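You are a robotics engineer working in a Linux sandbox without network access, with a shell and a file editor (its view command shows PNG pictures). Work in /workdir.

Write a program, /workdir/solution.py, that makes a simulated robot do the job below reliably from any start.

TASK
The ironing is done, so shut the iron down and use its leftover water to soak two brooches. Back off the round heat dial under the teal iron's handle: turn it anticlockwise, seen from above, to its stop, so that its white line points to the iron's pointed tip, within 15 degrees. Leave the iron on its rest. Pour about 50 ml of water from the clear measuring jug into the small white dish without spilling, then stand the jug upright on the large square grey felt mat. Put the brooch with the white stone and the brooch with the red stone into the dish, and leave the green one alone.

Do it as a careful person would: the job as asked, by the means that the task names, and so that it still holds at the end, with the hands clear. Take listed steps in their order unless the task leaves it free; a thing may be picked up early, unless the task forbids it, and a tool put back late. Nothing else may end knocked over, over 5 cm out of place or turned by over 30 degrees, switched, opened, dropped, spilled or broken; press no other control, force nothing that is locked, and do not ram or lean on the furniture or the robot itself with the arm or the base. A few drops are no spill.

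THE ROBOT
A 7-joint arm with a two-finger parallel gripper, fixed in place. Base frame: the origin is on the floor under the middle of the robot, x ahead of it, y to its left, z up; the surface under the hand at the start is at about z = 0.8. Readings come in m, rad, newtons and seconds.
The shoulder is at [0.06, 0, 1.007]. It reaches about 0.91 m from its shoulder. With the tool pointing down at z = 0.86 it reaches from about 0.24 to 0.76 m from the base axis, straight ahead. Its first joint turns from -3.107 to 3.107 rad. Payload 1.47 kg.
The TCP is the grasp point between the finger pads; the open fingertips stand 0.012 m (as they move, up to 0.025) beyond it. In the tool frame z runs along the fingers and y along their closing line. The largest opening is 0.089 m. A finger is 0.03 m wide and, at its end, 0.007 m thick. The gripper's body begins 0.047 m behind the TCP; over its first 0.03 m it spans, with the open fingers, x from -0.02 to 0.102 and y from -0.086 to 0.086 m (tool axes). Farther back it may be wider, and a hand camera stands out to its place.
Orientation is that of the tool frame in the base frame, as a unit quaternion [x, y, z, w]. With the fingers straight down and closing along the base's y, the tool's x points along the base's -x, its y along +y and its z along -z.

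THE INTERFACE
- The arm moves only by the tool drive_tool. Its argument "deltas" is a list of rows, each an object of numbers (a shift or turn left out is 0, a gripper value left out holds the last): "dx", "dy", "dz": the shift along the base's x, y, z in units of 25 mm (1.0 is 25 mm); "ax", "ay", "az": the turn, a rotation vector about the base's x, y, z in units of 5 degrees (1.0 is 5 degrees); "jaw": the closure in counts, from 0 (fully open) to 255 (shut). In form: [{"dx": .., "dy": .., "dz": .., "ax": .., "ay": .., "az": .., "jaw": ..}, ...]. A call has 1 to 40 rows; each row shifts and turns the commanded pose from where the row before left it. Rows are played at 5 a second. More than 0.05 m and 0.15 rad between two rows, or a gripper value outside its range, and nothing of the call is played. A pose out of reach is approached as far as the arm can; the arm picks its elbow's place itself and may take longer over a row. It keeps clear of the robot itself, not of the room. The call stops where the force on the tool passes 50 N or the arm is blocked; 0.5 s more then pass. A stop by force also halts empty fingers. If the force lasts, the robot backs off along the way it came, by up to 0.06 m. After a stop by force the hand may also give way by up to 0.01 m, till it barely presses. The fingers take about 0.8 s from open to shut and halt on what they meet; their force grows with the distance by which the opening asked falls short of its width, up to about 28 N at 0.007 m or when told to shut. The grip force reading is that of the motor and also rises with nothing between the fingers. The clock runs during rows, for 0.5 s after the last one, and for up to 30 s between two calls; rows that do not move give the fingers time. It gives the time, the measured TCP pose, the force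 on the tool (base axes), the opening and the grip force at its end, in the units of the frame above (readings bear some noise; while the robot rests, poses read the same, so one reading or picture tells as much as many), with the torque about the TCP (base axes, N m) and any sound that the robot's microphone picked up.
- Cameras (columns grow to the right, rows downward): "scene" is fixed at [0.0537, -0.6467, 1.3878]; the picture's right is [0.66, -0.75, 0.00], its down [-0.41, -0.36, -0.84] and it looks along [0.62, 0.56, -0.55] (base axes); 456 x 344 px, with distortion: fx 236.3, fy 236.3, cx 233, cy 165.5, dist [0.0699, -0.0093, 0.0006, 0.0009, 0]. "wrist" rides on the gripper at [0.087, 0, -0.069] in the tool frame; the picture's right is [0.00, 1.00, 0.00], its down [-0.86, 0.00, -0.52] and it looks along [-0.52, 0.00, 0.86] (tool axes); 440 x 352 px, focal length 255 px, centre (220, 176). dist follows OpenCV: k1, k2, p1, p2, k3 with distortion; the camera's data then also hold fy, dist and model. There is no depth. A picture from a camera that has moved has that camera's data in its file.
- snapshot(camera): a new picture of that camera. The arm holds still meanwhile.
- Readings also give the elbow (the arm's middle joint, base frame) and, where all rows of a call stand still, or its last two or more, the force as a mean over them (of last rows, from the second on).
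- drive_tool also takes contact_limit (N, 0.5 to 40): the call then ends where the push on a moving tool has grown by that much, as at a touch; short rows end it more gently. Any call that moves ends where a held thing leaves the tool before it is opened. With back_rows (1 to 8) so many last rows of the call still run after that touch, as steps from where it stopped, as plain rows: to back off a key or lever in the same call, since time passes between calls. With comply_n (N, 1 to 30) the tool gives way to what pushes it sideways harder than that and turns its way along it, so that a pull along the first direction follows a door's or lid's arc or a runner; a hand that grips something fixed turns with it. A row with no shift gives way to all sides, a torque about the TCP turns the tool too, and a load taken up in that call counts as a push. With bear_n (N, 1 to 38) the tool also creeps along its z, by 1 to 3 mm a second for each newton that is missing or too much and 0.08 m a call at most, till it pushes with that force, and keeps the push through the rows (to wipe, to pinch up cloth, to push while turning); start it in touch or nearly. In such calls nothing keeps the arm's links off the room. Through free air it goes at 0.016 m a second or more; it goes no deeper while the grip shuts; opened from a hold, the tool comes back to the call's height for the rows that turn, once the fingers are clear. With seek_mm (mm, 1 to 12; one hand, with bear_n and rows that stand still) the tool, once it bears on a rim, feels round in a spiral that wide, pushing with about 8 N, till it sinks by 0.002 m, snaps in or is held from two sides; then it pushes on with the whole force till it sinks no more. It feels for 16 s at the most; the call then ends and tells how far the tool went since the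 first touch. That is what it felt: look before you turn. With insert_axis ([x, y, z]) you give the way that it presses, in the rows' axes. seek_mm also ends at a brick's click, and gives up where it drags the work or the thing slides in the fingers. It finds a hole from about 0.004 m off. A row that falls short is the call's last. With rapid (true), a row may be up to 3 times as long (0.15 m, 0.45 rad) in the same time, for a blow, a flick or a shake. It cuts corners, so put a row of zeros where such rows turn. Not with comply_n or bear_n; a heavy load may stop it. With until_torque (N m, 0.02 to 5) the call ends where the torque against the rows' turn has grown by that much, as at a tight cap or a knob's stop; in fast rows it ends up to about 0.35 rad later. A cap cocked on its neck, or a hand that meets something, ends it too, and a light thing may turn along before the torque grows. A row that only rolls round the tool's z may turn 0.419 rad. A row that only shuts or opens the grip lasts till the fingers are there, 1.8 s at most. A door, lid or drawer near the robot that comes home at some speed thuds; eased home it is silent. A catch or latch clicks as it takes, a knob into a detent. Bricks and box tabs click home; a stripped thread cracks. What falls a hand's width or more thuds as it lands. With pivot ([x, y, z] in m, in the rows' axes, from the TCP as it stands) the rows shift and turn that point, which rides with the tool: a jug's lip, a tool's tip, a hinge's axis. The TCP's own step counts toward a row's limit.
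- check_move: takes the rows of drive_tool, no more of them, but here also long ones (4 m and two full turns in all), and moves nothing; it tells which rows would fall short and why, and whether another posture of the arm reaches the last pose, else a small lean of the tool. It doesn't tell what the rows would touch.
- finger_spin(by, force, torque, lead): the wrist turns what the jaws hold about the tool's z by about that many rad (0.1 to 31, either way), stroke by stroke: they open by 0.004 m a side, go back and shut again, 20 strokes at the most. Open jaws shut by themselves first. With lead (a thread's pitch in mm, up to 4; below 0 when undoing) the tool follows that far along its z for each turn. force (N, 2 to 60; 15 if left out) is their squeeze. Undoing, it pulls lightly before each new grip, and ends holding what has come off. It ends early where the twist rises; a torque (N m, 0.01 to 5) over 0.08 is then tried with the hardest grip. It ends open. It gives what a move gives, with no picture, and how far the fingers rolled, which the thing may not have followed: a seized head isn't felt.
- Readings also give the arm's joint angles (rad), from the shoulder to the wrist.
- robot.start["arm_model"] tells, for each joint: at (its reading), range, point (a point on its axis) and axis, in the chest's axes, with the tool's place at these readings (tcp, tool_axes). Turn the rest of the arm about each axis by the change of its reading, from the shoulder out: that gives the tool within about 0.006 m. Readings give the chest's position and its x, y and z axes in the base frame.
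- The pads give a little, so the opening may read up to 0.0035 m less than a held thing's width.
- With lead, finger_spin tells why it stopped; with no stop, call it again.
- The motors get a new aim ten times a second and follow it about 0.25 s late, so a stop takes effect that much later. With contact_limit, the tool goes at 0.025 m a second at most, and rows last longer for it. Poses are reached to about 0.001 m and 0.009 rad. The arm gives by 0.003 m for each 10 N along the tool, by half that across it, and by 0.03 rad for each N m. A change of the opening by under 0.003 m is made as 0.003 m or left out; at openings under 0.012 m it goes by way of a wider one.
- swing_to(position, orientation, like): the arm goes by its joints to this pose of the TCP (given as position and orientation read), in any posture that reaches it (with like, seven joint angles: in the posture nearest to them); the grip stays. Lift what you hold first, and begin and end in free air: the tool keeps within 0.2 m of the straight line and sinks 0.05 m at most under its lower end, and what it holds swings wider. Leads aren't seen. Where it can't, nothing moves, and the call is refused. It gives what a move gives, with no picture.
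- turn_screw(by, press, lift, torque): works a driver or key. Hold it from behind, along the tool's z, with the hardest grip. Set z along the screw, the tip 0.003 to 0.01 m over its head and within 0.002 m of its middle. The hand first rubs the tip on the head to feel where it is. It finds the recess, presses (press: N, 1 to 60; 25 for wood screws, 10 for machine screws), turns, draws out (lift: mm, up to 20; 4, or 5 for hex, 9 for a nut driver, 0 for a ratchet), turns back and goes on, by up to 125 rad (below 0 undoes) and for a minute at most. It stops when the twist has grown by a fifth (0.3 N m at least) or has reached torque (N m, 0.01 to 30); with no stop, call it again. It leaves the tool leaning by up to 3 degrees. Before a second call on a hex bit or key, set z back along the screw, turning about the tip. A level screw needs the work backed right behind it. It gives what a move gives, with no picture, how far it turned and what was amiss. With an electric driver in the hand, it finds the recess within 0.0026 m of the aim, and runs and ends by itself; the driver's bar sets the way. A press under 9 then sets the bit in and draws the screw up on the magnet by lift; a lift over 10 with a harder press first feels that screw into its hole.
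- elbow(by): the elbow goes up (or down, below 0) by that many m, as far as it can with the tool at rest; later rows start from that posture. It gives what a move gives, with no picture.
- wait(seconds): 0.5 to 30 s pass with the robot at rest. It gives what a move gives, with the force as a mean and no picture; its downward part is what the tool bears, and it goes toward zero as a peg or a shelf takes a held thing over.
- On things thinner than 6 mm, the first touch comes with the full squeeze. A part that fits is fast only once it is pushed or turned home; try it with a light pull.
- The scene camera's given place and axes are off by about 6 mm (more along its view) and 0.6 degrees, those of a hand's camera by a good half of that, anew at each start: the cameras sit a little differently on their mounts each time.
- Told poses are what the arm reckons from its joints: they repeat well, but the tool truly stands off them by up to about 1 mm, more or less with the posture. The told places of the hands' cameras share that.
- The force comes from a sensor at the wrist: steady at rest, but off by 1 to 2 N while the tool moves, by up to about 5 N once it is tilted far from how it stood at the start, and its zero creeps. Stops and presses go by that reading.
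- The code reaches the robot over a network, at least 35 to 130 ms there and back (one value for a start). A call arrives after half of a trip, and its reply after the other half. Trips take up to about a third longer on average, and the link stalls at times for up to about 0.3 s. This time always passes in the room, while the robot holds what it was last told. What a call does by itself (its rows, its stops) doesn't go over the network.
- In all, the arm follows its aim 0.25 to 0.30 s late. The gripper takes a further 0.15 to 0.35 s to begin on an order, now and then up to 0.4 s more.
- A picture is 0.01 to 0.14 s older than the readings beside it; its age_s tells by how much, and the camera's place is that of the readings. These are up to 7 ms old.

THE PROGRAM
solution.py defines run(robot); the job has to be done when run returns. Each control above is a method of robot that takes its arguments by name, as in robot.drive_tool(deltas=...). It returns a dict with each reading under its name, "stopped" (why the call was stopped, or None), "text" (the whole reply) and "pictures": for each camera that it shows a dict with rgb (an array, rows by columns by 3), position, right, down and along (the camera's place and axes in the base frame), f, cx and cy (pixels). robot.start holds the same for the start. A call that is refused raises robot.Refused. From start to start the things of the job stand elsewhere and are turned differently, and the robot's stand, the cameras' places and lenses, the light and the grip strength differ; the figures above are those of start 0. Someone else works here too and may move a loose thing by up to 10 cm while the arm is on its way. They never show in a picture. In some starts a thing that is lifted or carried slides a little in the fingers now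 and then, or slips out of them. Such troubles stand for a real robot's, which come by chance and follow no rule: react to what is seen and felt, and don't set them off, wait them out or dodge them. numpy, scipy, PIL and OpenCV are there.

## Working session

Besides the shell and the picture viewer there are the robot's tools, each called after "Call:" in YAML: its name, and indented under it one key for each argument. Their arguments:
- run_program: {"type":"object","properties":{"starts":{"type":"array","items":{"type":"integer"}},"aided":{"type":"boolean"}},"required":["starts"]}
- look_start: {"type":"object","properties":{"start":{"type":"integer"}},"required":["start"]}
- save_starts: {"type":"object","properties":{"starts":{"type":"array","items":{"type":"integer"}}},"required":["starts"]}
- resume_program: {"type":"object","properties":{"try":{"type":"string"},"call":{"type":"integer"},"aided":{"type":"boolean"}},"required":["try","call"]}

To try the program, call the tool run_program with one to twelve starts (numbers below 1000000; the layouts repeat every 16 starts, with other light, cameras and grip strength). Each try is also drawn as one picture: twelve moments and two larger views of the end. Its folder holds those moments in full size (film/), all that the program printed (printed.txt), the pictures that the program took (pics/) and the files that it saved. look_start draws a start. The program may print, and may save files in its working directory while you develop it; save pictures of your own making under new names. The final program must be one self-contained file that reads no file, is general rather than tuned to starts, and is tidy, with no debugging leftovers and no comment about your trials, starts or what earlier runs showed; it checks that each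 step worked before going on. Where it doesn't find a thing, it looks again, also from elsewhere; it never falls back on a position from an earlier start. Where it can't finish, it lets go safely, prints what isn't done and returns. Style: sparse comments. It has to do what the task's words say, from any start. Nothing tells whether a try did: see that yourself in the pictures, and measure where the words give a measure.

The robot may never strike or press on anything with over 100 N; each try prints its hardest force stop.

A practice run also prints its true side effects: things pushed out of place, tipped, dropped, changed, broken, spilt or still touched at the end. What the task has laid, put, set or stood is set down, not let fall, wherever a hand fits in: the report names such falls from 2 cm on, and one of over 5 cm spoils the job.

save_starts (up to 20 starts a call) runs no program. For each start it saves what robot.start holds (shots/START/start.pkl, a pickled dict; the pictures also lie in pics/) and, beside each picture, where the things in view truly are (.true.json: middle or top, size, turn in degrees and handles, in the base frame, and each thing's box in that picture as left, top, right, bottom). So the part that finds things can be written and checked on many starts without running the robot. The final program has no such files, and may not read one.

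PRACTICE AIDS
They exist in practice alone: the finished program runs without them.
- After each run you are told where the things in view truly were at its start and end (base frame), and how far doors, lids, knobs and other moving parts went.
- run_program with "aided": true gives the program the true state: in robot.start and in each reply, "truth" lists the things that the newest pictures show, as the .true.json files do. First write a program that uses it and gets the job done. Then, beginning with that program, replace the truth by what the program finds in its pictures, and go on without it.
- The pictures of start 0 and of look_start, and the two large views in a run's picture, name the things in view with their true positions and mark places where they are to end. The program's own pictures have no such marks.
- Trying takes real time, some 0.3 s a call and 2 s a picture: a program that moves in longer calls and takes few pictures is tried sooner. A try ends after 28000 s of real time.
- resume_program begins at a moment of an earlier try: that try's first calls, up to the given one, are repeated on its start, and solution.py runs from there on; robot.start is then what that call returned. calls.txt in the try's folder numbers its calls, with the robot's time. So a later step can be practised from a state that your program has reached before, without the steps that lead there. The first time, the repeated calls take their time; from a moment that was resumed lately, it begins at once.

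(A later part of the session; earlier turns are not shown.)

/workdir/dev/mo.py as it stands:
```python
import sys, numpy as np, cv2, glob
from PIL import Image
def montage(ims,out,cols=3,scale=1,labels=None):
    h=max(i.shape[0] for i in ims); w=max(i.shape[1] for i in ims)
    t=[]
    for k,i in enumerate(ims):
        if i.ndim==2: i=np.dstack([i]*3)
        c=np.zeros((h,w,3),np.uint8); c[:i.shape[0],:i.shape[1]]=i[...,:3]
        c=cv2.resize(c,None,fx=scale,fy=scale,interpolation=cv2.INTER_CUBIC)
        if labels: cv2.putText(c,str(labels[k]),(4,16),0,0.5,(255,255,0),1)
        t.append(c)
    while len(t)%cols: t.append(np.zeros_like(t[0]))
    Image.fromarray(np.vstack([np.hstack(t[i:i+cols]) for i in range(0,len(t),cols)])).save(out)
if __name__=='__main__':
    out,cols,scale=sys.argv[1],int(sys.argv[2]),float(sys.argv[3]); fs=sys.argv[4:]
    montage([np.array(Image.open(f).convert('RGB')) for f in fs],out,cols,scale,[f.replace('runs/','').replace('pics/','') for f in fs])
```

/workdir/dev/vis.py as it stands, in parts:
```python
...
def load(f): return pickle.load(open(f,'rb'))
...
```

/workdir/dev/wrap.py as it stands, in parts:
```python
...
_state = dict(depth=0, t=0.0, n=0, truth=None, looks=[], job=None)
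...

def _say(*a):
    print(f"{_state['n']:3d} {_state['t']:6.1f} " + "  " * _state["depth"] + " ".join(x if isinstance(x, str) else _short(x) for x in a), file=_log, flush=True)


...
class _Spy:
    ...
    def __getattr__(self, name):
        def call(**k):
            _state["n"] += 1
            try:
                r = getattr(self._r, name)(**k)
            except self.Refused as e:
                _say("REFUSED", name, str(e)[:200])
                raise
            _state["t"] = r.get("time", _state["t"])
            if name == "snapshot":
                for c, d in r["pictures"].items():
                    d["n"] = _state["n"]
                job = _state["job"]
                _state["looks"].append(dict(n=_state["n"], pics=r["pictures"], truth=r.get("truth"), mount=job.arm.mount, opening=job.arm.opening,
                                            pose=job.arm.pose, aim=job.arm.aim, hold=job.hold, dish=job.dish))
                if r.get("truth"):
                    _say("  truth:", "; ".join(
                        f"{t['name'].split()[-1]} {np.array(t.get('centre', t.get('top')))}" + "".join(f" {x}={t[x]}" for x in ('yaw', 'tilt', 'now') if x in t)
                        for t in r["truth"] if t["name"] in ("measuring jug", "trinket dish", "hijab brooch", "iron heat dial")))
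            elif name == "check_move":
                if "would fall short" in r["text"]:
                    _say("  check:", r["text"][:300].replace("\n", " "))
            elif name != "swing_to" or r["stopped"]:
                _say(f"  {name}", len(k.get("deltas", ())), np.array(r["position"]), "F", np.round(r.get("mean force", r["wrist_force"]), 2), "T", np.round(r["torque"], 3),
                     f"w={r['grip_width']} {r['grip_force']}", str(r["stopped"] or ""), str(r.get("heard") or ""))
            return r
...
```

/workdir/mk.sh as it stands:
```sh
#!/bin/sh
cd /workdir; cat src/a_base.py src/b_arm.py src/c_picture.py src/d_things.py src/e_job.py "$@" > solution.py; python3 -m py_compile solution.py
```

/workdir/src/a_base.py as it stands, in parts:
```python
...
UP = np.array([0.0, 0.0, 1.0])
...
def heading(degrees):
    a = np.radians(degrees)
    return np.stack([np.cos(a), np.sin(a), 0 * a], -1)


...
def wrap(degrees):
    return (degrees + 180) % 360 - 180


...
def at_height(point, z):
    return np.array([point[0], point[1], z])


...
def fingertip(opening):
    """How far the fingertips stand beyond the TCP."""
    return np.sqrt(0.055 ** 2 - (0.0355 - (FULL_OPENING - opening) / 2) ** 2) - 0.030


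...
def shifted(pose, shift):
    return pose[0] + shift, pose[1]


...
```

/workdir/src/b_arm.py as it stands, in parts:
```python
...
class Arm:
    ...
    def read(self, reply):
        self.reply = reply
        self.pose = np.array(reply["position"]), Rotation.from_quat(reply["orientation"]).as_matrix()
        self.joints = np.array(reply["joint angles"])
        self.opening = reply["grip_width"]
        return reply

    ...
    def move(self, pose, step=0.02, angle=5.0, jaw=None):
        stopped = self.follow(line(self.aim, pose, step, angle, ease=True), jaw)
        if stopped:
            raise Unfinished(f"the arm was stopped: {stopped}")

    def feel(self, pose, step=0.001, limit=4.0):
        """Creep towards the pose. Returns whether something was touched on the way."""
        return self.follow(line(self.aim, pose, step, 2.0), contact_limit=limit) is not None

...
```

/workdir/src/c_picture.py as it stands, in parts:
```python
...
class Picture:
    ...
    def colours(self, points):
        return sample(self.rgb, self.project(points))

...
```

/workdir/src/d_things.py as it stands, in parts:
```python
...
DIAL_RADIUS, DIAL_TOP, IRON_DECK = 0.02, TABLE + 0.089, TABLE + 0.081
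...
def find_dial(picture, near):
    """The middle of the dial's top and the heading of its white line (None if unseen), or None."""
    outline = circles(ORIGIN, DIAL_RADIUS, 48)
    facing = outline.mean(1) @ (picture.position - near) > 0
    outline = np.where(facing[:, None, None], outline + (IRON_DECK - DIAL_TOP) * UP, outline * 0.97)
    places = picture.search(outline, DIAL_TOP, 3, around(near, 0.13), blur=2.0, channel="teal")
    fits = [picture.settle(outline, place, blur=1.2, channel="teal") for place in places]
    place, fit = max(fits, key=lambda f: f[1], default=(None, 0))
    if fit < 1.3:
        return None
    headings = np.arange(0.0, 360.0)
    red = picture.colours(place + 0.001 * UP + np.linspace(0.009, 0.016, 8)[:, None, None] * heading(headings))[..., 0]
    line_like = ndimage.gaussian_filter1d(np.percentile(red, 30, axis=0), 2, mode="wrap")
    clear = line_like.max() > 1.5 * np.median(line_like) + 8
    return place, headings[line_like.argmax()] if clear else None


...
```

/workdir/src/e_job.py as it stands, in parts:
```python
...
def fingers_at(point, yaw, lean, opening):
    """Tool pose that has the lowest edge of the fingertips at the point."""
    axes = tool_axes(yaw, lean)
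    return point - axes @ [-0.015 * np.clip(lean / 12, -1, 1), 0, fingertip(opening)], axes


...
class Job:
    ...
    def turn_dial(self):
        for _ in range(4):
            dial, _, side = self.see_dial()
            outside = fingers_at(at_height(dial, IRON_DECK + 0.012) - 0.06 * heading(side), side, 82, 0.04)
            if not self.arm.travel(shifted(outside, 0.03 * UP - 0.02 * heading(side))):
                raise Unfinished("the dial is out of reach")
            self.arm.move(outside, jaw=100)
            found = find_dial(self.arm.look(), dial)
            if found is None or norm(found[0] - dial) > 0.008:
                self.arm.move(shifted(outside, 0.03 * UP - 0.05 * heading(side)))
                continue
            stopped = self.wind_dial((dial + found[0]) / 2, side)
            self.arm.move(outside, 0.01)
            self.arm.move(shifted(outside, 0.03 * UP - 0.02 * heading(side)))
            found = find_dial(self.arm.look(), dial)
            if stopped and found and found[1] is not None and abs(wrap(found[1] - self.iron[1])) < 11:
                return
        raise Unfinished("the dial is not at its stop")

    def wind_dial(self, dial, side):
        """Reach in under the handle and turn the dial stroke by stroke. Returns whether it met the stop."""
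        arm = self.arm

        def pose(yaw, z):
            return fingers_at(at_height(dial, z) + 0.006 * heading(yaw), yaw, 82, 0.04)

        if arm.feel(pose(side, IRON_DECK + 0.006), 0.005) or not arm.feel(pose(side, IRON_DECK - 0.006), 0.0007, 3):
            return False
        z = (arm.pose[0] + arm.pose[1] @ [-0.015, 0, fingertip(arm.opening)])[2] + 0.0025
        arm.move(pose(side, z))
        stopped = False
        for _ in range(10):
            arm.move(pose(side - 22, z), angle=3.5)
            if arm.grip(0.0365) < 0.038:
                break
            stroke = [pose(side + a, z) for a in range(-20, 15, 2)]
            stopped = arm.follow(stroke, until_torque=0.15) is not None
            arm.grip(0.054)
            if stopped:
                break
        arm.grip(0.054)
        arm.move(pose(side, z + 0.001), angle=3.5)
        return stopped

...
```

```bash
cd /workdir; cut -c1-230 runs/011_start0/log.txt | head -90
```

```text
  0    0.0 > survey
  1    3.8   - travel ([0.4289 0.1    1.1728], R(x>0,z[ 0.09  0.   -1.  ])) = True [0.0s]
  2    3.8     truth: dial [0.665 0.24  0.885] now=170.0; jug [0.613 0.455 0.872] yaw=-93.0 tilt=0; dish [ 0.268 -0.125  0.812] yaw=97.0 tilt=0; brooch [0.713 0.04  0.817] yaw=-90.0 tilt=0; brooch [0.543 0.06  0.817] yaw=-90.0 til
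  3    5.7   - travel ([ 0.5214 -0.12    1.176 ], R(x>0,z[ 0.52  0.   -0.86])) = True [0.0s]
  4    5.7     truth: dial [0.665 0.24  0.885] now=170.0; jug [0.613 0.455 0.872] yaw=-93.0 tilt=0; dish [ 0.268 -0.125  0.812] yaw=97.0 tilt=0; brooch [0.713 0.04  0.817] yaw=-90.0 tilt=0; brooch [0.543 0.06  0.817] yaw=-90.0 til
  5    8.1   - travel ([0.5014 0.31   1.176 ], R(x>0,z[ 0.52  0.   -0.86])) = True [0.0s]
  6    8.1     truth: dial [0.665 0.24  0.885] now=170.0; jug [0.613 0.455 0.872] yaw=-93.0 tilt=0; dish [ 0.268 -0.125  0.812] yaw=97.0 tilt=0; brooch [0.713 0.04  0.817] yaw=-90.0 tilt=0; brooch [0.543 0.06  0.817] yaw=-90.0 til
  6    8.1   - calibrate (<pic 2>, <pic 4>, <pic 6>) = ([ 0.0019 -0.0041 -0.0019  0.0008  0.0007 -0.0024], 2.139) [0.4s]
  6    8.1   - find_dish <pic 2> = ([ 0.2711 -0.1245  0.824 ], 2.693) [0.1s]
  6    8.1   - find_mat <pic 2> = None [0.6s]
  6    8.1   - find_iron <pic 2> = None [0.0s]
  6    8.1   - find_jug <pic 2> = None [1.1s]
  6    8.1   - find_brooches <pic 2> = ((red, [0.5463 0.0606 0.815 ], 2.335)) [0.1s]
  6    8.1   - find_dish <pic 4> = ([ 0.2713 -0.1256  0.824 ], 1.993) [0.1s]
  6    8.1   - find_mat <pic 4> = ([ 0.747  -0.1578  0.812 ], 0.3925, 1.416) [0.7s]
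  6    8.1   - find_iron <pic 4> = ([0.5168 0.2455 0.818 ], 177, 0.5537) [0.0s]
  6    8.1   - find_jug <pic 4> = None [1.5s]
  6    8.1   - find_brooches <pic 4> = ((red, [0.546  0.0588 0.815 ], 2.984), (green, [ 0.7772 -0.2193  0.815 ], 2.753), (white, [0.7167 0.0422 0.815 ], 2.495)) [0.1s]
  6    8.1   - find_dish <pic 6> = None [0.1s]
  6    8.1   - find_mat <pic 6> = None [0.7s]
  6    8.1   - find_iron <pic 6> = ([0.5177 0.2368 0.818 ], -179.8, 0.7274) [0.0s]
  6    8.1   - find_jug <pic 6> = ([0.6158 0.472  0.8   ], 86.38, 1.917) [1.3s]
  6    8.1   - find_brooches <pic 6> = ((red, [0.5448 0.0626 0.815 ], 2.442), (white, [0.7163 0.0406 0.815 ], 2.09)) [0.1s]
  6    8.1 < survey = None [7.1s]
  6    8.1 > turn_dial
  6    8.1   > see_dial
  7   16.1     - travel ([0.5991 0.237  1.146 ], R(x>0,z[ 0.52  0.   -0.86])) = True [0.0s]
  8   16.1       truth: dial [0.665 0.24  0.885] now=170.0; jug [0.613 0.455 0.872] yaw=-93.0 tilt=0; dish [ 0.268 -0.125  0.812] yaw=97.0 tilt=0; brooch [0.713 0.04  0.817] yaw=-90.0 tilt=0; brooch [0.543 0.06  0.817] yaw=-90.0 t
  8   16.1     - find_iron <pic 8> = ([0.52  0.238 0.818], -179.2, 0.8901) [0.0s]
 10   21.2     - travel ([0.6705 0.134  0.9274], R(x>91,z[-0.01  0.99 -0.15])) = True [0.0s]
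 11   21.2       truth: dial [0.665 0.24  0.885] now=170.0; jug [0.613 0.455 0.872] yaw=-93.0 tilt=0; dish [ 0.268 -0.125  0.812] yaw=97.0 tilt=0; brooch [0.713 0.04  0.817] yaw=-90.0 tilt=0; brooch [0.543 0.06  0.817] yaw=-90.0 t
 11   21.2     - find_dial <pic 11> [0.6689 0.2401 0.889 ] = ([0.6633 0.2411 0.889 ], 16) [0.1s]
 11   21.2   < see_dial = ([0.6633 0.2411 0.889 ], 16, -269.2) [0.2s]
 12   22.2   - travel ([0.6647 0.1395 0.9412], R(x>91,z[-0.01  0.99 -0.14])) = True [0.0s]
 13   24.0     drive_tool 3 [0.6641 0.1596 0.9111] F [ 2.9  2.7 -0.6] T [0.03 0.19 0.39] w=0.0541 0.1  
 14   24.0     truth: dial [0.665 0.24  0.885] now=170.0; jug [0.613 0.455 0.872] yaw=-93.0 tilt=0; dish [ 0.268 -0.125  0.812] yaw=97.0 tilt=0; brooch [0.713 0.04  0.817] yaw=-90.0 tilt=0; brooch [0.543 0.06  0.817] yaw=-90.0 til
 14   24.0   - find_dial <pic 14> [0.6633 0.2411 0.889 ] = ([0.6641 0.2411 0.889 ], 16) [0.1s]
 14   24.0   > wind_dial [0.6637 0.2411 0.889 ] -269.2
 15   27.7       drive_tool 14 [0.6647 0.2188 0.905 ] F [ 2.2  3.6 -3.3] T [0.01 0.1  0.33] w=0.0541 0.1 stopped in row 14: the force on the tool changed by as much as was asked; the commanded pose now lies on the row's line, as f
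 15   27.7   < wind_dial = False [0.0s]
 16   30.1     drive_tool 9 [0.6642 0.1592 0.9128] F [ 2.4  2.5 -0.6] T [0.05 0.18 0.32] w=0.0541 0.2  
 17   31.3     drive_tool 3 [0.6647 0.139  0.9422] F [ 2.8  2.7 -1. ] T [0.09 0.19 0.38] w=0.0541 0.0  
 18   31.3     truth: dial [0.665 0.24  0.885] now=170.1; jug [0.613 0.455 0.872] yaw=-93.0 tilt=0; dish [ 0.268 -0.125  0.812] yaw=97.0 tilt=0; brooch [0.713 0.04  0.817] yaw=-90.0 tilt=0; brooch [0.543 0.06  0.817] yaw=-90.0 til
 18   31.3   - find_dial <pic 18> [0.6633 0.2411 0.889 ] = ([0.6637 0.2411 0.889 ], 16) [0.1s]
 18   31.3   > see_dial
 20   36.4     - travel ([0.6013 0.2391 1.146 ], R(x>1,z[ 0.52  0.01 -0.86])) = True [0.0s]
 21   36.4       truth: dial [0.665 0.24  0.885] now=170.1; jug [0.613 0.455 0.872] yaw=-93.0 tilt=0; dish [ 0.268 -0.125  0.812] yaw=97.0 tilt=0; brooch [0.713 0.04  0.817] yaw=-90.0 tilt=0; brooch [0.543 0.06  0.817] yaw=-90.0 t
 21   36.4     - find_iron <pic 21> = ([0.5194 0.2377 0.818 ], -179.1, 0.8957) [0.0s]
 23   41.7     - travel ([0.6701 0.134  0.9274], R(x>91,z[-0.02  0.99 -0.15])) = True [0.0s]
 24   41.7       truth: dial [0.665 0.24  0.885] now=170.1; jug [0.613 0.455 0.872] yaw=-93.0 tilt=0; dish [ 0.268 -0.125  0.812] yaw=97.0 tilt=0; brooch [0.713 0.04  0.817] yaw=-90.0 tilt=0; brooch [0.543 0.06  0.817] yaw=-90.0 t
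 24   41.7     - find_dial <pic 24> [0.6684 0.24   0.889 ] = ([0.6637 0.2411 0.889 ], 17) [0.1s]
 24   41.7   < see_dial = ([0.6637 0.2411 0.889 ], 17, -269.1) [0.2s]
 25   42.7   - travel ([0.6653 0.1395 0.9412], R(x>91,z[-0.02  0.99 -0.14])) = True [0.0s]
 26   43.9     drive_tool 3 [0.665  0.1595 0.911 ] F [ 2.8  2.5 -0.3] T [0.   0.19 0.37] w=0.0541 0.1  
 27   43.9     truth: dial [0.665 0.24  0.885] now=170.1; jug [0.613 0.455 0.872] yaw=-93.0 tilt=0; dish [ 0.268 -0.125  0.812] yaw=97.0 tilt=0; brooch [0.713 0.04  0.817] yaw=-90.0 tilt=0; brooch [0.543 0.06  0.817] yaw=-90.0 til
 27   43.9   - find_dial <pic 27> [0.6637 0.2411 0.889 ] = ([0.6638 0.2407 0.889 ], 16) [0.1s]
 27   43.9   > wind_dial [0.6637 0.2409 0.889 ] -269.1
 28   47.5       drive_tool 14 [0.6639 0.2181 0.9051] F [ 2.9  3.7 -3.8] T [-0.02  0.09  0.38] w=0.0541 0.1 stopped in row 14: the force on the tool changed by as much as was asked; the commanded pose now lies on the row's line, a
 28   47.5   < wind_dial = False [0.0s]
 29   49.9     drive_tool 9 [0.6646 0.158  0.9126] F [ 3.   2.6 -0.8] T [0.07 0.19 0.4 ] w=0.0541 0.1  
 30   51.1     drive_tool 3 [0.6646 0.1383 0.9427] F [ 2.9  3.  -0.4] T [0.01 0.19 0.39] w=0.0541 0.1  
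 31   51.1     truth: dial [0.665 0.24  0.885] now=170.2; jug [0.613 0.455 0.872] yaw=-93.0 tilt=0; dish [ 0.268 -0.125  0.812] yaw=97.0 tilt=0; brooch [0.713 0.04  0.817] yaw=-90.0 tilt=0; brooch [0.543 0.06  0.817] yaw=-90.0 til
 31   51.1   - find_dial <pic 31> [0.6637 0.2411 0.889 ] = ([0.6635 0.2411 0.889 ], 15) [0.1s]
 31   51.1   > see_dial
 33   56.3     - travel ([0.6008 0.239  1.146 ], R(x>1,z[ 0.52  0.01 -0.86])) = True [0.0s]
 34   56.3       truth: dial [0.665 0.24  0.885] now=170.2; jug [0.613 0.455 0.872] yaw=-93.0 tilt=0; dish [ 0.268 -0.125  0.812] yaw=97.0 tilt=0; brooch [0.713 0.04  0.817] yaw=-90.0 tilt=0; brooch [0.543 0.06  0.817] yaw=-90.0 t
 34   56.3     - find_iron <pic 34> = ([0.5188 0.2379 0.818 ], -179.2, 0.893) [0.0s]
 36   61.4     - travel ([0.6692 0.1338 0.9274], R(x>91,z[-0.01  0.99 -0.15])) = True [0.0s]
 37   61.4       truth: dial [0.665 0.24  0.885] now=170.2; jug [0.613 0.455 0.872] yaw=-93.0 tilt=0; dish [ 0.268 -0.125  0.812] yaw=97.0 tilt=0; brooch [0.713 0.04  0.817] yaw=-90.0 tilt=0; brooch [0.543 0.06  0.817] yaw=-90.0 t
 37   61.4     - find_dial <pic 37> [0.6678 0.2398 0.889 ] = ([0.6637 0.2412 0.889 ], 16) [0.1s]
 37   61.4   < see_dial = ([0.6637 0.2412 0.889 ], 16, -269.2) [0.2s]
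 38   62.6   - travel ([0.6651 0.1397 0.9412], R(x>91,z[-0.01  0.99 -0.14])) = True [0.0s]
 39   63.8     drive_tool 3 [0.6646 0.16   0.9116] F [ 3.3  2.6 -0.6] T [0.04 0.2  0.45] w=0.0541 0.0  
 40   63.8     truth: dial [0.665 0.24  0.885] now=170.2; jug [0.613 0.455 0.872] yaw=-93.0 tilt=0; dish [ 0.268 -0.125  0.812] yaw=97.0 tilt=0; brooch [0.713 0.04  0.817] yaw=-90.0 tilt=0; brooch [0.543 0.06  0.817] yaw=-90.0 til
 40   63.8   - find_dial <pic 40> [0.6637 0.2412 0.889 ] = ([0.6638 0.2405 0.889 ], 15) [0.1s]
 40   63.8   > wind_dial [0.6638 0.2409 0.889 ] -269.2
 41   67.5       drive_tool 14 [0.6636 0.215  0.9054] F [ 3.2  3.6 -3.1] T [0.   0.12 0.37] w=0.0536 0.1 stopped in row 14: the force on the tool changed by as much as was asked; the commanded pose now lies on the row's line, as f
 41   67.5   < wind_dial = False [0.0s]
 42   69.9     drive_tool 9 [0.6647 0.1583 0.9122] F [ 3.   2.4 -0.8] T [0.08 0.19 0.4 ] w=0.0541 0.1  
 43   71.1     drive_tool 3 [0.6651 0.1384 0.9416] F [ 3.1  2.7 -0.5] T [0.01 0.19 0.42] w=0.0541 0.1  
 44   71.1     truth: dial [0.665 0.24  0.885] now=170.2; jug [0.613 0.455 0.872] yaw=-93.0 tilt=0; dish [ 0.268 -0.125  0.812] yaw=97.0 tilt=0; brooch [0.713 0.04  0.817] yaw=-90.0 tilt=0; brooch [0.543 0.06  0.817] yaw=-90.0 til
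 44   71.1   - find_dial <pic 44> [0.6637 0.2412 0.889 ] = ([0.6638 0.2413 0.889 ], 15) [0.1s]
 44   71.1   > see_dial
 46   76.4     - travel ([0.6002 0.2389 1.146 ], R(x>1,z[ 0.52  0.01 -0.86])) = True [0.0s]
 47   76.4       truth: dial [0.665 0.24  0.885] now=170.2; jug [0.613 0.455 0.872] yaw=-93.0 tilt=0; dish [ 0.268 -0.125  0.812] yaw=97.0 tilt=0; brooch [0.713 0.04  0.817] yaw=-90.0 tilt=0; brooch [0.543 0.06  0.817] yaw=-90.0 t
 47   76.4     - find_iron <pic 47> = ([0.5197 0.2385 0.818 ], -179.4, 0.8944) [0.0s]
 48   76.4     REFUSED swing_to it found no way there; nothing moved
 51   82.8     - travel ([0.6698 0.134  0.9274], R(x>91,z[-0.01  0.99 -0.15])) = True [0.0s]
 52   82.8       truth: dial [0.665 0.24  0.885] now=170.2; jug [0.613 0.455 0.872] yaw=-93.0 tilt=0; dish [ 0.268 -0.125  0.812] yaw=97.0 tilt=0; brooch [0.713 0.04  0.817] yaw=-90.0 tilt=0; brooch [0.543 0.06  0.817] yaw=-90.0 t
 52   82.8     - find_dial <pic 52> [0.6687 0.2401 0.889 ] = ([0.6635 0.2416 0.889 ], 16) [0.1s]
```

```bash
cd /workdir; cat dev/e3.py; cat runs/004_start0/printed.txt | head -30; python3 dev/mo.py out/a.png 2 1.5 runs/011_start0/pics/011_wrist.png runs/011_start0/pics/014_wrist.png
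```

```text
def run(robot):
    a=Arm(robot); K=Kin(robot.start)
    d=np.array(thing(robot.start,'iron heat dial')[0]['centre'])
    L=82
    def pose(yaw,u,z):
        R=tool(yaw,L,180); h=Rz(yaw)[:,0]
        corner=np.array([d[0],d[1],z])+u*h
        return corner-R@np.array([-0.015,0,tip(0.04)]),R
    p,R=pose(90,-0.12,1.0)
    swing(a,K,p,R,K.ik(p,R,[0,0.7,0,1.5,1.4,1.4,-2.3])[0])
    for j in (30,60,90,120,150,180,210,240,255,100):
        show(a.play([{'jaw':j}]),j)
    for i in range(3): show(a.play([{}]),'zero')
    for i in range(6): show(a.play([{'az':0.04}]),'az0.2deg')
    a.go(*pose(90,-0.06,0.886)); a.snap(name='d')
    a.go(*pose(90,0.006,0.886),v=0.005,contact_limit=4); show(a.o); a.snap(name='d')
    a.go(*pose(90,0.006,0.874),v=0.0007,contact_limit=3); show(a.o); print(a.o['text'])
    z=(a.p+a.R@np.array([-0.015,0,tip(a.o['grip_width'])]))[2]; print('corner z',z)
    show(a.play([{},{},{}]))
    z+=0.0025
    a.go(*pose(90,0.006,z)); show(a.o)
    for k in range(5):
        a.go(*pose(68,0.006,z),w=0.04); show(a.o,'back')
        show(a.play([{'jaw':150},{},{}]),'shut'); a.snap(name='d')
        piv=np.array([d[0],d[1],a.p[2]])-a.p
        show(a.play([{'az':0.4}]*18,pivot=list(map(float,piv)),until_torque=0.15),'turn')
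        a.snap(name='d')
        print('dial',thing(pickle.load(open(f'd_{a.n:02d}.pkl','rb')),'iron heat dial')[0]['now'])
        show(a.play([{'jaw':100}]),'open')
    a.go(*pose(90,0.006,z),w=0.04)
    a.go(*pose(90,-0.06,z+0.002),v=0.01); a.snap(name='d')
 swing [-0.25  0.68 -0.    1.43  1.32  1.71 -2.14] [-0.251, 0.679, -0.003, 1.431, 1.325, 1.716, -2.147] 2.3 [-0.0003 -0.0001 -0.0001] None
30 {'time': 3.9, 'position': [0.6646, 0.0983, 1.0179], 'orientation': [0.533, 0.532, 0.465, -0.465], 'wrist_force': [2.5, 2.9, -0.7], 'mean force': [2.62, 2.91, -0.68], 'torque': [0.05, 0.19, 0.33], 'grip_width': 0.0781, 'grip_force': 0.0, 'stopped': None} []
60 {'time': 5.3, 'position': [0.6646, 0.0983, 1.0178], 'orientation': [0.534, 0.532, 0.466, -0.464], 'wrist_force': [2.6, 3.0, -0.6], 'mean force': [2.64, 2.93, -0.64], 'torque': [0.04, 0.19, 0.34], 'grip_width': 0.068, 'grip_force': 0.1, 'stopped': None} []
90 {'time': 6.5, 'position': [0.6646, 0.0983, 1.0178], 'orientation': [0.534, 0.532, 0.466, -0.464], 'wrist_force': [2.7, 2.9, -0.6], 'mean force': [2.65, 2.94, -0.63], 'torque': [0.04, 0.19, 0.35], 'grip_width': 0.0579, 'grip_force': 0.0, 'stopped': None} []
120 {'time': 7.7, 'position': [0.6646, 0.0983, 1.0178], 'orientation': [0.534, 0.532, 0.466, -0.464], 'wrist_force': [2.7, 2.9, -0.6], 'mean force': [2.67, 2.94, -0.64], 'torque': [0.04, 0.19, 0.35], 'grip_width': 0.0467, 'grip_force': 0.1, 'stopped': None} []
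150 {'time': 8.9, 'position': [0.6646, 0.0983, 1.0178], 'orientation': [0.534, 0.532, 0.466, -0.464], 'wrist_force': [2.6, 2.9, -0.6], 'mean force': [2.66, 2.9, -0.62], 'torque': [0.04, 0.19, 0.35], 'grip_width': 0.0368, 'grip_force': 0.0, 'stopped': None} []
180 {'time': 10.1, 'position': [0.6646, 0.0983, 1.0178], 'orientation': [0.534, 0.532, 0.466, -0.464], 'wrist_force': [2.6, 2.9, -0.6], 'mean force': [2.66, 2.89, -0.65], 'torque': [0.04, 0.19, 0.34], 'grip_width': 0.0259, 'grip_force': 0.0, 'stopped': None} []
210 {'time': 11.3, 'position': [0.6646, 0.0983, 1.0178], 'orientation': [0.534, 0.532, 0.466, -0.464], 'wrist_force': [2.7, 2.9, -0.7], 'mean force': [2.68, 2.87, -0.66], 'torque': [0.05, 0.19, 0.36], 'grip_width': 0.016, 'grip_force': 0.1, 'stopped': None} []
240 {'time': 12.5, 'position': [0.6646, 0.0983, 1.0178], 'orientation': [0.534, 0.532, 0.466, -0.464], 'wrist_force': [2.6, 2.8, -0.7], 'mean force': [2.69, 2.86, -0.67], 'torque': [0.06, 0.19, 0.34], 'grip_width': 0.0061, 'grip_force': 0.1, 'stopped': None} []
255 {'time': 13.7, 'position': [0.6646, 0.0983, 1.0178], 'orientation': [0.534, 0.532, 0.466, -0.464], 'wrist_force': [2.6, 2.8, -0.7], 'mean force': [2.69, 2.87, -0.65], 'torque': [0.05, 0.19, 0.34], 'grip_width': 0.0, 'grip_force': 22.4, 'stopped': None} []
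100 {'time': 15.1, 'position': [0.6646, 0.0984, 1.0178], 'orientation': [0.534, 0.532, 0.466, -0.464], 'wrist_force': [2.6, 2.9, -0.6], 'mean force': [2.68, 2.86, -0.64], 'torque': [0.04, 0.19, 0.34], 'grip_width': 0.0541, 'grip_force': 0.0, 'stopped': None} []
zero {'time': 15.9, 'position': [0.6646, 0.0984, 1.0178], 'orientation': [0.534, 0.532, 0.466, -0.464], 'wrist_force': [2.6, 2.9, -0.7], 'mean force': [2.69, 2.85, -0.63], 'torque': [0.05, 0.19, 0.34], 'grip_width': 0.0541, 'grip_force': 0.0, 'stopped': None} []
zero {'time': 16.7, 'position': [0.6646, 0.0984, 1.0178], 'orientation': [0.534, 0.532, 0.466, -0.464], 'wrist_force': [2.6, 2.8, -0.7], 'mean force': [2.7, 2.85, -0.65], 'torque': [0.05, 0.19, 0.35], 'grip_width': 0.0541, 'grip_force': 0.0, 'stopped': None} []
zero {'time': 17.5, 'position': [0.6646, 0.0984, 1.0178], 'orientation': [0.534, 0.532, 0.466, -0.464], 'wrist_force': [2.7, 2.8, -0.7], 'mean force': [2.7, 2.85, -0.64], 'torque': [0.06, 0.19, 0.35], 'grip_width': 0.0541, 'grip_force': 0.1, 'stopped': None} []
az0.2deg {'time': 18.3, 'position': [0.6647, 0.0983, 1.0176], 'orientation': [0.531, 0.535, 0.463, -0.467], 'wrist_force': [2.7, 3.1, -0.7], 'torque': [0.04, 0.19, 0.37], 'grip_width': 0.0541, 'grip_force': 0.1, 'stopped': None} []
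az0.2deg {'time': 19.1, 'position': [0.6647, 0.0984, 1.0179], 'orientation': [0.531, 0.535, 0.463, -0.467], 'wrist_force': [2.7, 3.0, -0.7], 'torque': [0.04, 0.19, 0.37], 'grip_width': 0.0541, 'grip_force': 0.0, 'stopped': None} []
az0.2deg {'time': 19.9, 'position': [0.6647, 0.0984, 1.0178], 'orientation': [0.531, 0.534, 0.464, -0.466], 'wrist_force': [2.8, 3.1, -0.7], 'torque': [0.05, 0.19, 0.38], 'grip_width': 0.0541, 'grip_force': 0.1, 'stopped': None} []
az0.2deg {'time': 20.7, 'position': [0.6647, 0.0983, 1.0178], 'orientation': [0.529, 0.536, 0.461, -0.468], 'wrist_force': [2.9, 2.7, -0.8], 'torque': [0.07, 0.19, 0.4], 'grip_width': 0.0541, 'grip_force': 0.0, 'stopped': None} []
az0.2deg {'time': 21.5, 'position': [0.6648, 0.0983, 1.0178], 'orientation': [0.529, 0.537, 0.461, -0.468], 'wrist_force': [2.8, 2.8, -0.8], 'torque': [0.07, 0.19, 0.39], 'grip_width': 0.0541, 'grip_force': 0.0, 'stopped': None} []
az0.2deg {'time': 22.3, 'position': [0.6648, 0.0984, 1.0181], 'orientation': [0.527, 0.539, 0.459, -0.47], 'wrist_force': [3.0, 2.5, -0.8], 'torque': [0.07, 0.19, 0.41], 'grip_width': 0.0541, 'grip_force': 0.0, 'stopped': None} []
go [0.665  0.1585 0.9042] err 0.0007 0.0035 q [-0.173, 0.831, 0.044, 1.489, 1.347, 1.557, -2.327] F [3.1, 2.6, -1.3] t 23.7
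go [0.665  0.2245 0.9042] err 0.0005 0.0047 q [-0.091, 0.812, 0.094, 1.524, 1.401, 1.442, -2.325] F [2.9, 2.2, -1.2] t 27.2
 {'time': 27.2, 'position': [0.6654, 0.2243, 0.9044], 'orientation': [0.534, 0.535, 0.464, -0.462], 'wrist_force': [2.9, 2.2, -1.2], 'torque': [0.09, 0.18, 0.38], 'grip_width': 0.0541, 'grip_force': 0.1, 'stopped': None} []
STOP stopped in row 10: the force on the tool changed by as much as was asked; the commanded pose now lies on the row's line, as far along as the tool got
go [0.665  0.2245 0.8922] err 0.0079 0.0045 q [-0.093, 0.824, 0.098, 1.518, 1.403, 1.445, -2.328] F [2.9, 2.8, 0.0] t 29.9
 {'time': 29.9, 'position': [0.6656, 0.2244, 0.9], 'orientation': [0.534, 0.532, 0.465, -0.465], 'wrist_force': [2.9, 2.8, 0.0], 'torque': [0.1, 0.16, 0.39], 'grip_width': 0.0541, 'grip_force': 0.0, 'stopped': "stopped in row 10: the force on the tool changed by as much as was asked; the commanded pose now lies on the row's line, as far along as the tool got"} [('stopped in row 10', "the force on the tool changed by as much as was asked; the commanded pose now lies on the row's line, as far along as the tool got")]
time: 29.9
position: [0.6656, 0.2244, 0.9]
orientation: [0.534, 0.532, 0.465, -0.465]
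wrist_force: [2.9, 2.8, 0.0]Traceback (most recent call last):
  File "/workdir/dev/mo.py", line 16, in <module>
    montage([np.array(Image.open(f).convert('RGB')) for f in fs],out,cols,scale,[f.replace('runs/','').replace('pics/','') for f in fs])
                      ~~~~~~~~~~^^^
    fp = builtins.open(filename, "rb")
FileNotFoundError: [Errno 2] No such file or directory: 'runs/011_start0/pics/011_wrist.png'
```

View /workdir/out/a.png

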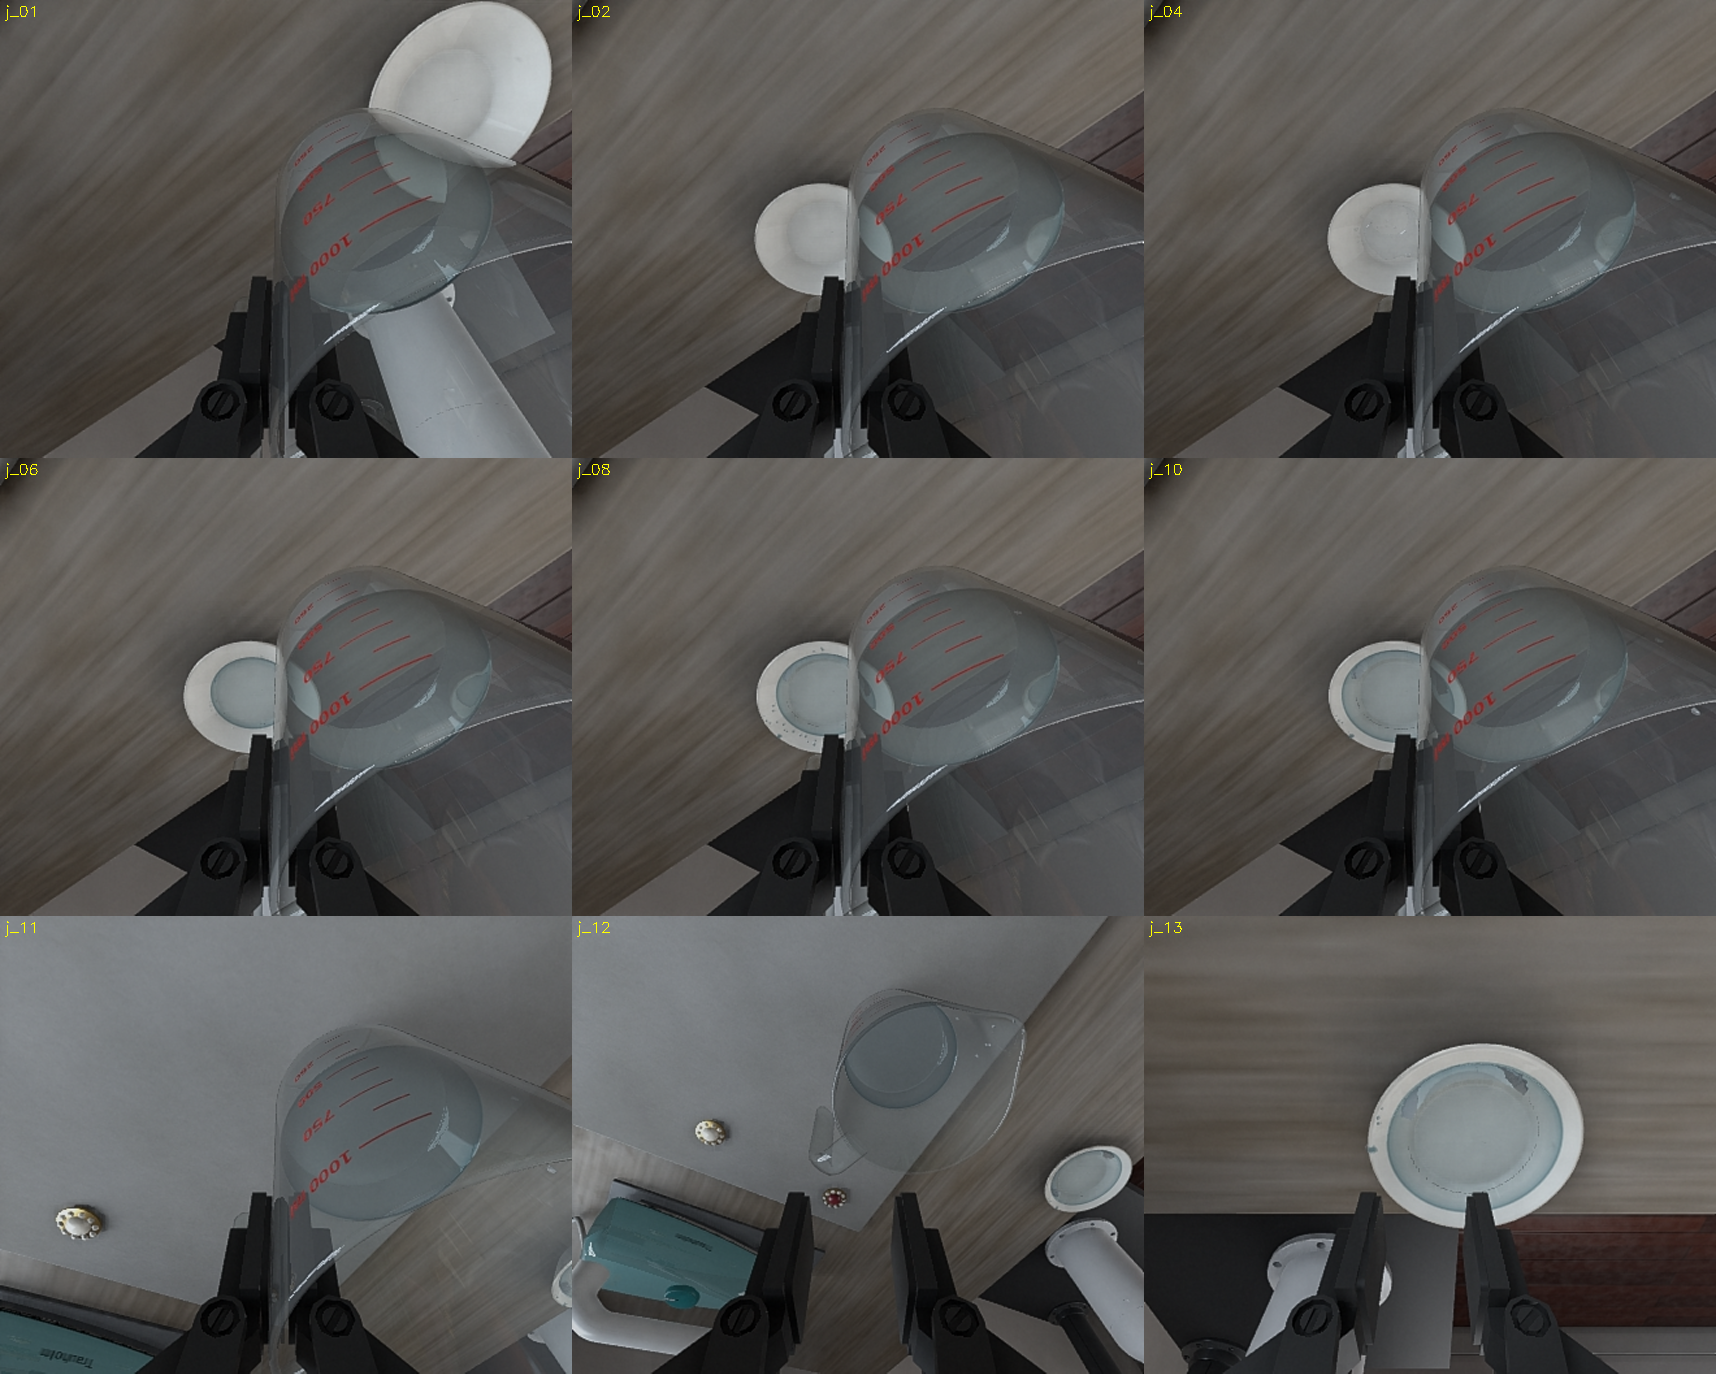

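```bash
cd /workdir; ls runs/011_start0/pics | grep png | head -20; sed -n 30,60p runs/004_start0/printed.txt | cut -c1-250; cat > dev/lk.py <<'E'
# python3 dev/lk.py run cols scale n...   montage of the looks of a run
import sys,pickle,glob; sys.path.insert(0,'dev')
from mo import montage
r=glob.glob('runs/'+sys.argv[1]+'*')[0]
L=pickle.load(open(r+'/looks.pkl','rb'))
ns=[int(a) for a in sys.argv[4:]]
L=[l for l in L if not ns or l['n'] in ns]
montage([list(l['pics'].values())[0]['rgb'] for l in L],'out/a.png',int(sys.argv[2]),float(sys.argv[3]),[l['n'] for l in L])
E
python3 dev/lk.py 011 2 1.6 11 14
```

```text
000_scene.png
000_wrist.png
002_wrist.png
005_wrist.png
007_wrist.png
010_wrist.png
014_wrist.png
017_wrist.png
022_wrist.png
026_wrist.png
030_wrist.png
033_wrist.png
038_wrist.png
042_wrist.png
046_wrist.png
049_wrist.png
054_wrist.png
058_wrist.png
065_wrist.png
068_wrist.png
wrist_force: [2.9, 2.8, 0.0]
torque: [0.1, 0.16, 0.39]
grip_width: 0.0541
grip_force: 0.0
joint angles: [-0.093, 0.824, 0.098, 1.518, 1.403, 1.445, -2.328]
elbow: [0.3099, -0.0179, 1.1681]
joints allow a turn about the tool's z of: [5.236, -0.698]
chest position: [-0.0002, -0.0002, 1.0071]
chest axes: [[1.0, 0.0, 0.0], [0.0, 1.0, 0.0], [0.0, 0.0, 1.0]]
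stopped in row 10: the force on the tool changed by as much as was asked; the commanded pose now lies on the row's line, as far along as the tool got
corner z 0.8821691087602809
 {'time': 31.1, 'position': [0.6656, 0.2244, 0.9], 'orientation': [0.534, 0.532, 0.465, -0.465], 'wrist_force': [2.9, 2.7, -0.3], 'mean force': [2.95, 2.81, -0.15], 'torque': [0.11, 0.17, 0.39], 'grip_width': 0.0541, 'grip_force': 0.1, 'stopped': Non
go [0.665  0.2245 0.9028] err 0.0008 0.0056 q [-0.094, 0.817, 0.098, 1.524, 1.403, 1.445, -2.325] F [3.1, 2.6, -0.6] t 31.9
 {'time': 31.9, 'position': [0.6648, 0.2239, 0.9024], 'orientation': [0.534, 0.531, 0.464, -0.465], 'wrist_force': [3.1, 2.6, -0.6], 'torque': [0.04, 0.19, 0.4], 'grip_width': 0.0541, 'grip_force': 0.1, 'stopped': None} []
go [0.6592 0.2256 0.9028] err 0.0010 0.0063 q [-0.08, 0.578, 0.152, 1.922, 1.789, 1.138, -2.532] F [2.9, 1.4, -1.0] t 34.5
back {'time': 34.5, 'position': [0.6585, 0.226, 0.9023], 'orientation': [0.625, 0.425, 0.543, -0.367], 'wrist_force': [2.9, 1.4, -1.0], 'torque': [-0.02, 0.16, 0.21], 'grip_width': 0.0541, 'grip_force': 0.1, 'stopped': None} []
shut {'time': 36.9, 'position': [0.6597, 0.2266, 0.9026], 'orientation': [0.624, 0.425, 0.543, -0.367], 'wrist_force': [5.0, 3.0, 0.2], 'mean force': [4.35, 2.47, -0.15], 'torque': [-0.08, 0.19, 0.14], 'grip_width': 0.0397, 'grip_force': 16.5, 'stopp
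turn {'time': 41.2, 'position': [0.6681, 0.2257, 0.9027], 'orientation': [0.465, 0.595, 0.403, -0.516], 'wrist_force': [4.2, 3.0, -0.8], 'torque': [0.06, 0.23, 0.5], 'grip_width': 0.0397, 'grip_force': 16.5, 'stopped': None} []
dial 134.3
open {'time': 42.5, 'position': [0.6681, 0.2257, 0.9027], 'orientation': [0.465, 0.595, 0.403, -0.517], 'wrist_force': [3.1, 2.9, -0.9], 'mean force': [3.3, 2.92, -0.84], 'torque': [0.07, 0.21, 0.51], 'grip_width': 0.0544, 'grip_force': 0.1, 'stopped
go [0.6592 0.2256 0.9028] err 0.0010 0.0066 q [-0.105, 0.578, 0.182, 1.923, 1.782, 1.126, -2.536] F [3.0, 1.8, -0.8] t 46.3
back {'time': 46.3, 'position': [0.6584, 0.2254, 0.9023], 'orientation': [0.625, 0.425, 0.543, -0.366], 'wrist_force': [3.0, 1.8, -0.8], 'torque': [-0.11, 0.18, 0.17], 'grip_width': 0.0544, 'grip_force': 0.1, 'stopped': None} []
shut {'time': 48.6, 'position': [0.6585, 0.2255, 0.9025], 'orientation': [0.626, 0.424, 0.544, -0.364], 'wrist_force': [4.7, 0.7, 0.3], 'mean force': [3.93, 1.2, 0.15], 'torque': [-0.09, 0.22, 0.14], 'grip_width': 0.0403, 'grip_force': 16.2, 'stopped
turn {'time': 52.9, 'position': [0.6677, 0.2248, 0.9026], 'orientation': [0.466, 0.597, 0.402, -0.514], 'wrist_force': [4.0, 2.9, -0.1], 'torque': [0.05, 0.19, 0.5], 'grip_width': 0.0403, 'grip_force': 16.7, 'stopped': None} []
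dial 98.4
open {'time': 54.1, 'position': [0.6676, 0.2248, 0.9025], 'orientation': [0.466, 0.597, 0.402, -0.515], 'wrist_force': [3.1, 2.5, -0.8], 'mean force': [3.35, 2.65, -0.71], 'torque': [0.08, 0.22, 0.5], 'grip_width': 0.0541, 'grip_force': 0.0, 'stopped
go [0.6592 0.2256 0.9028] err 0.0013 0.0027 q [-0.094, 0.583, 0.169, 1.916, 1.789, 1.133, -2.532] F [2.8, 1.8, -0.6] t 58.0
back {'time': 58.0, 'position': [0.6601, 0.2259, 0.9019], 'orientation': [0.625, 0.422, 0.544, -0.368], 'wrist_force': [2.8, 1.8, -0.6], 'torque': [-0.09, 0.18, 0.22], 'grip_width': 0.0541, 'grip_force': 0.0, 'stopped': None} []
shut {'time': 59.7, 'position': [0.6592, 0.2271, 0.9023], 'orientation': [0.623, 0.423, 0.544, -0.37], 'wrist_force': [0.5, 3.3, 0.0], 'mean force': [1.19, 2.69, -0.01], 'torque': [-0.05, 0.2, 0.25], 'grip_width': 0.04, 'grip_force': 18.5, 'stopped':
turn {'time': 64.0, 'position': [0.6677, 0.2261, 0.9023], 'orientation': [0.463, 0.594, 0.404, -0.519], 'wrist_force': [0.5, 4.5, -0.9], 'torque': [0.09, 0.19, 0.51], 'grip_width': 0.04, 'grip_force': 18.6, 'stopped': None} []
dial 55.5
```

View /workdir/out/a.png

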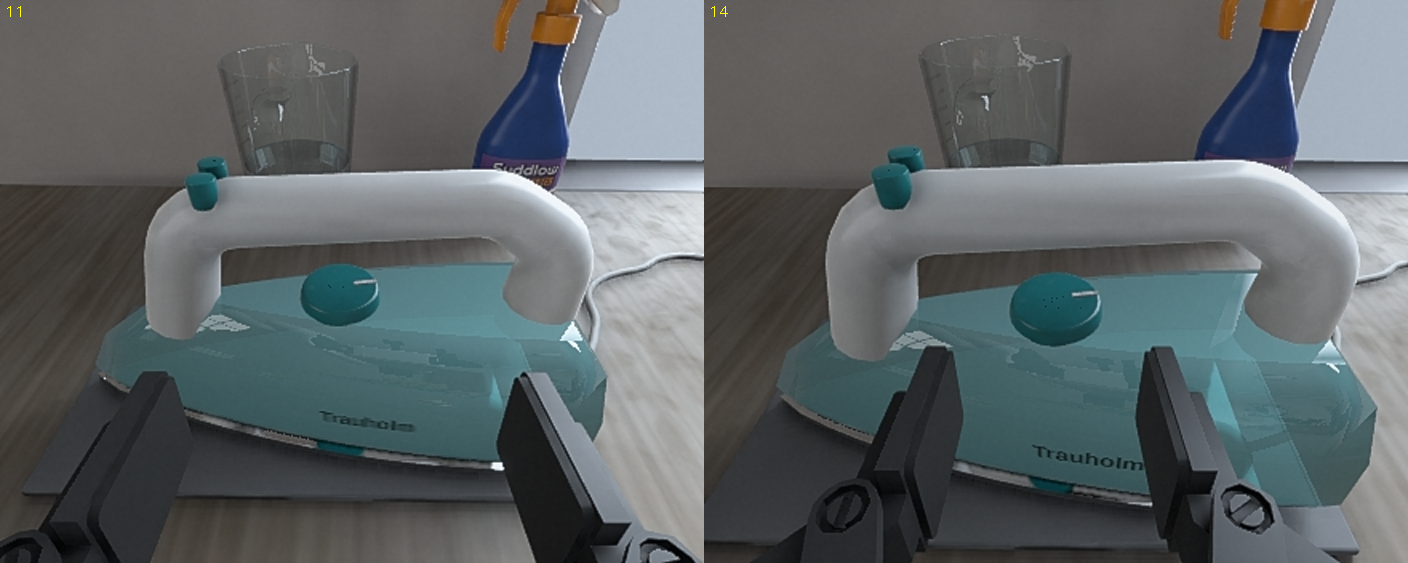

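```bash
cd /workdir; python3 - <<'E'
p='src/e_job.py'; s=open(p).read()
old=s[s.index("        def pose(yaw, z):"):s.index("        stopped = False\n        for _ in range(10):")]
new='''        def pose(yaw, z, depth=0.006):
            return fingers_at(at_height(dial, z) + depth * heading(yaw), yaw, 82, 0.04)

        if arm.feel(pose(side, IRON_DECK + 0.006, -0.021), 0.005) \\
                or not arm.feel(pose(side, IRON_DECK - 0.006, -0.021), 0.0007, 3):
            return False
        z = (arm.pose[0] + arm.pose[1] @ [-0.015, 0, fingertip(arm.opening)])[2] + 0.0025
        arm.move(pose(side, z, -0.021))
        if arm.feel(pose(side, z), 0.004, 5):
            return False
'''
s=s.replace(old,new)
s=s.replace("        arm.move(pose(side, z + 0.001), angle=3.5)\n","        arm.move(pose(side, z), angle=3.5)\n")
s=s.replace("            self.arm.move(outside, 0.01)\n","            self.arm.move(shifted(self.arm.aim, -0.035 * heading(side)), 0.01)\n")
open(p,'w').write(s)
p='src/d_things.py'; s=open(p).read()
s=s.replace("red = picture.colours(place + 0.001 * UP +","red = picture.colours(place + 0.002 * UP +")
open(p,'w').write(s)
p='dev/wrap.py'; s=open(p).read()
s=s.replace('''                if r.get("truth"):
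                    _say("  truth:", "; ".join(
                        f"{t['name'].split()[-1]} {np.array(t.get('centre', t.get('top')))}" + "".join(f" {x}={t[x]}" for x in ('yaw', 'tilt', 'now') if x in t)
                        for t in r["truth"] if t["name"] in ("measuring jug", "trinket dish", "hijab brooch", "iron heat dial")))''','''                if r.get("truth"):
                    items = [f"{t['name'].split()[-1]} {np.array(t.get('centre', t.get('top')))}" + "".join(f" {x}={t[x]}" for x in ('yaw', 'tilt', 'now') if x in t)
                             for t in r["truth"] if t["name"] in ("measuring jug", "trinket dish", "hijab brooch", "iron heat dial")]
                    new = [i for i in items if i not in _state.setdefault("told", set())]
                    _state["told"].update(new)
                    if new:
                        _say("  TRUTH:", "; ".join(new))''')
s=s.replace('''str(r["stopped"] or "")''','''str(r["stopped"] or "")[:70]''')
s=s.replace('''def _say(*a):
    print(f"{_state['n']:3d} {_state['t']:6.1f} " + "  " * _state["depth"] + " ".join(x if isinstance(x, str)''','''def _say(*a):
    print(f"{_state['n']:3d} {_state['t']:5.0f} " + " " * _state["depth"] + " ".join(x if isinstance(x, str)''')
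open(p,'w').write(s)
E
./mk.sh dev/wrap.py
```

```text
(no output)
```

Call:
run_program:
  starts: [0]
  aided: true

```text
start 0: the program ran to its end; ended at 327 s after 134 calls; force stops 0; side effects: brooch red is still touched; picture: runs/012_start0/film.png
truly, at the start (base frame, m): iron heat dial middle [0.665, 0.24, 0.885], turned to 170.0 degrees (shut 0.0, open 270.0); measuring jug middle [0.613, 0.455, 0.872], turned -93.0 degrees; trinket dish middle [0.268, -0.125, 0.812], turned 97.0 degrees; pressing mat top [0.743, -0.16, 0.811], turned -90.0 degrees; hijab brooch middle [0.713, 0.04, 0.817], turned -90.0 degrees; hijab brooch middle [0.543, 0.06, 0.817], turned -90.0 degrees; iron middle [0.65, 0.24, 0.882], turned 0.0 degrees; iron rest middle [0.65, 0.24, 0.803], turned -90.0 degrees
truly, at the end (base frame, m): measuring jug middle [0.602, -0.112, 0.884], turned 83.0 degrees; trinket dish middle [0.268, -0.125, 0.812], turned 97.0 degrees; pressing mat top [0.743, -0.16, 0.811], turned -90.0 degrees; hijab brooch middle [0.519, -0.012, 0.847], turned -86.0 degrees; pressing mat middle [0.743, -0.16, 0.806], turned -90.0 degrees; left table drawer middle [0.388, 0.162, 0.676], slid to 0.0 (shut 0.0, open 0.3); iron rest middle [0.649, 0.24, 0.803], turned -90.0 degrees; iron middle [0.648, 0.24, 0.882], turned 0.0 degrees; hijab brooch middle [0.773, -0.22, 0.817], turned -90.0 degrees; middle table drawer middle [0.388, -0.375, 0.676], slid to 0.0 (shut 0.0, open 0.3)
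truly, parts that move: iron heat dial turns from 0 (shut) to 270 (open) degrees: 170 at the start, 0.3 to 170.1 on the way, 0.3 at the end; water spray trigger turns from 0 (shut) to 20 (open) degrees: -0 at the start, -0 to -0 on the way, -0 at the end; left table drawer slides from 0 (shut) to 300 (open) mm: 0 at the start, 0 to 0 on the way, 0 at the end; middle table drawer slides from 0 (shut) to 300 (open) mm: 0 at the start, 0 to 0 on the way, 0 at the end
Stopped: the dish is out of reach. Not done: soak the red brooch; clear the hand
calls 134 time 327.3
```

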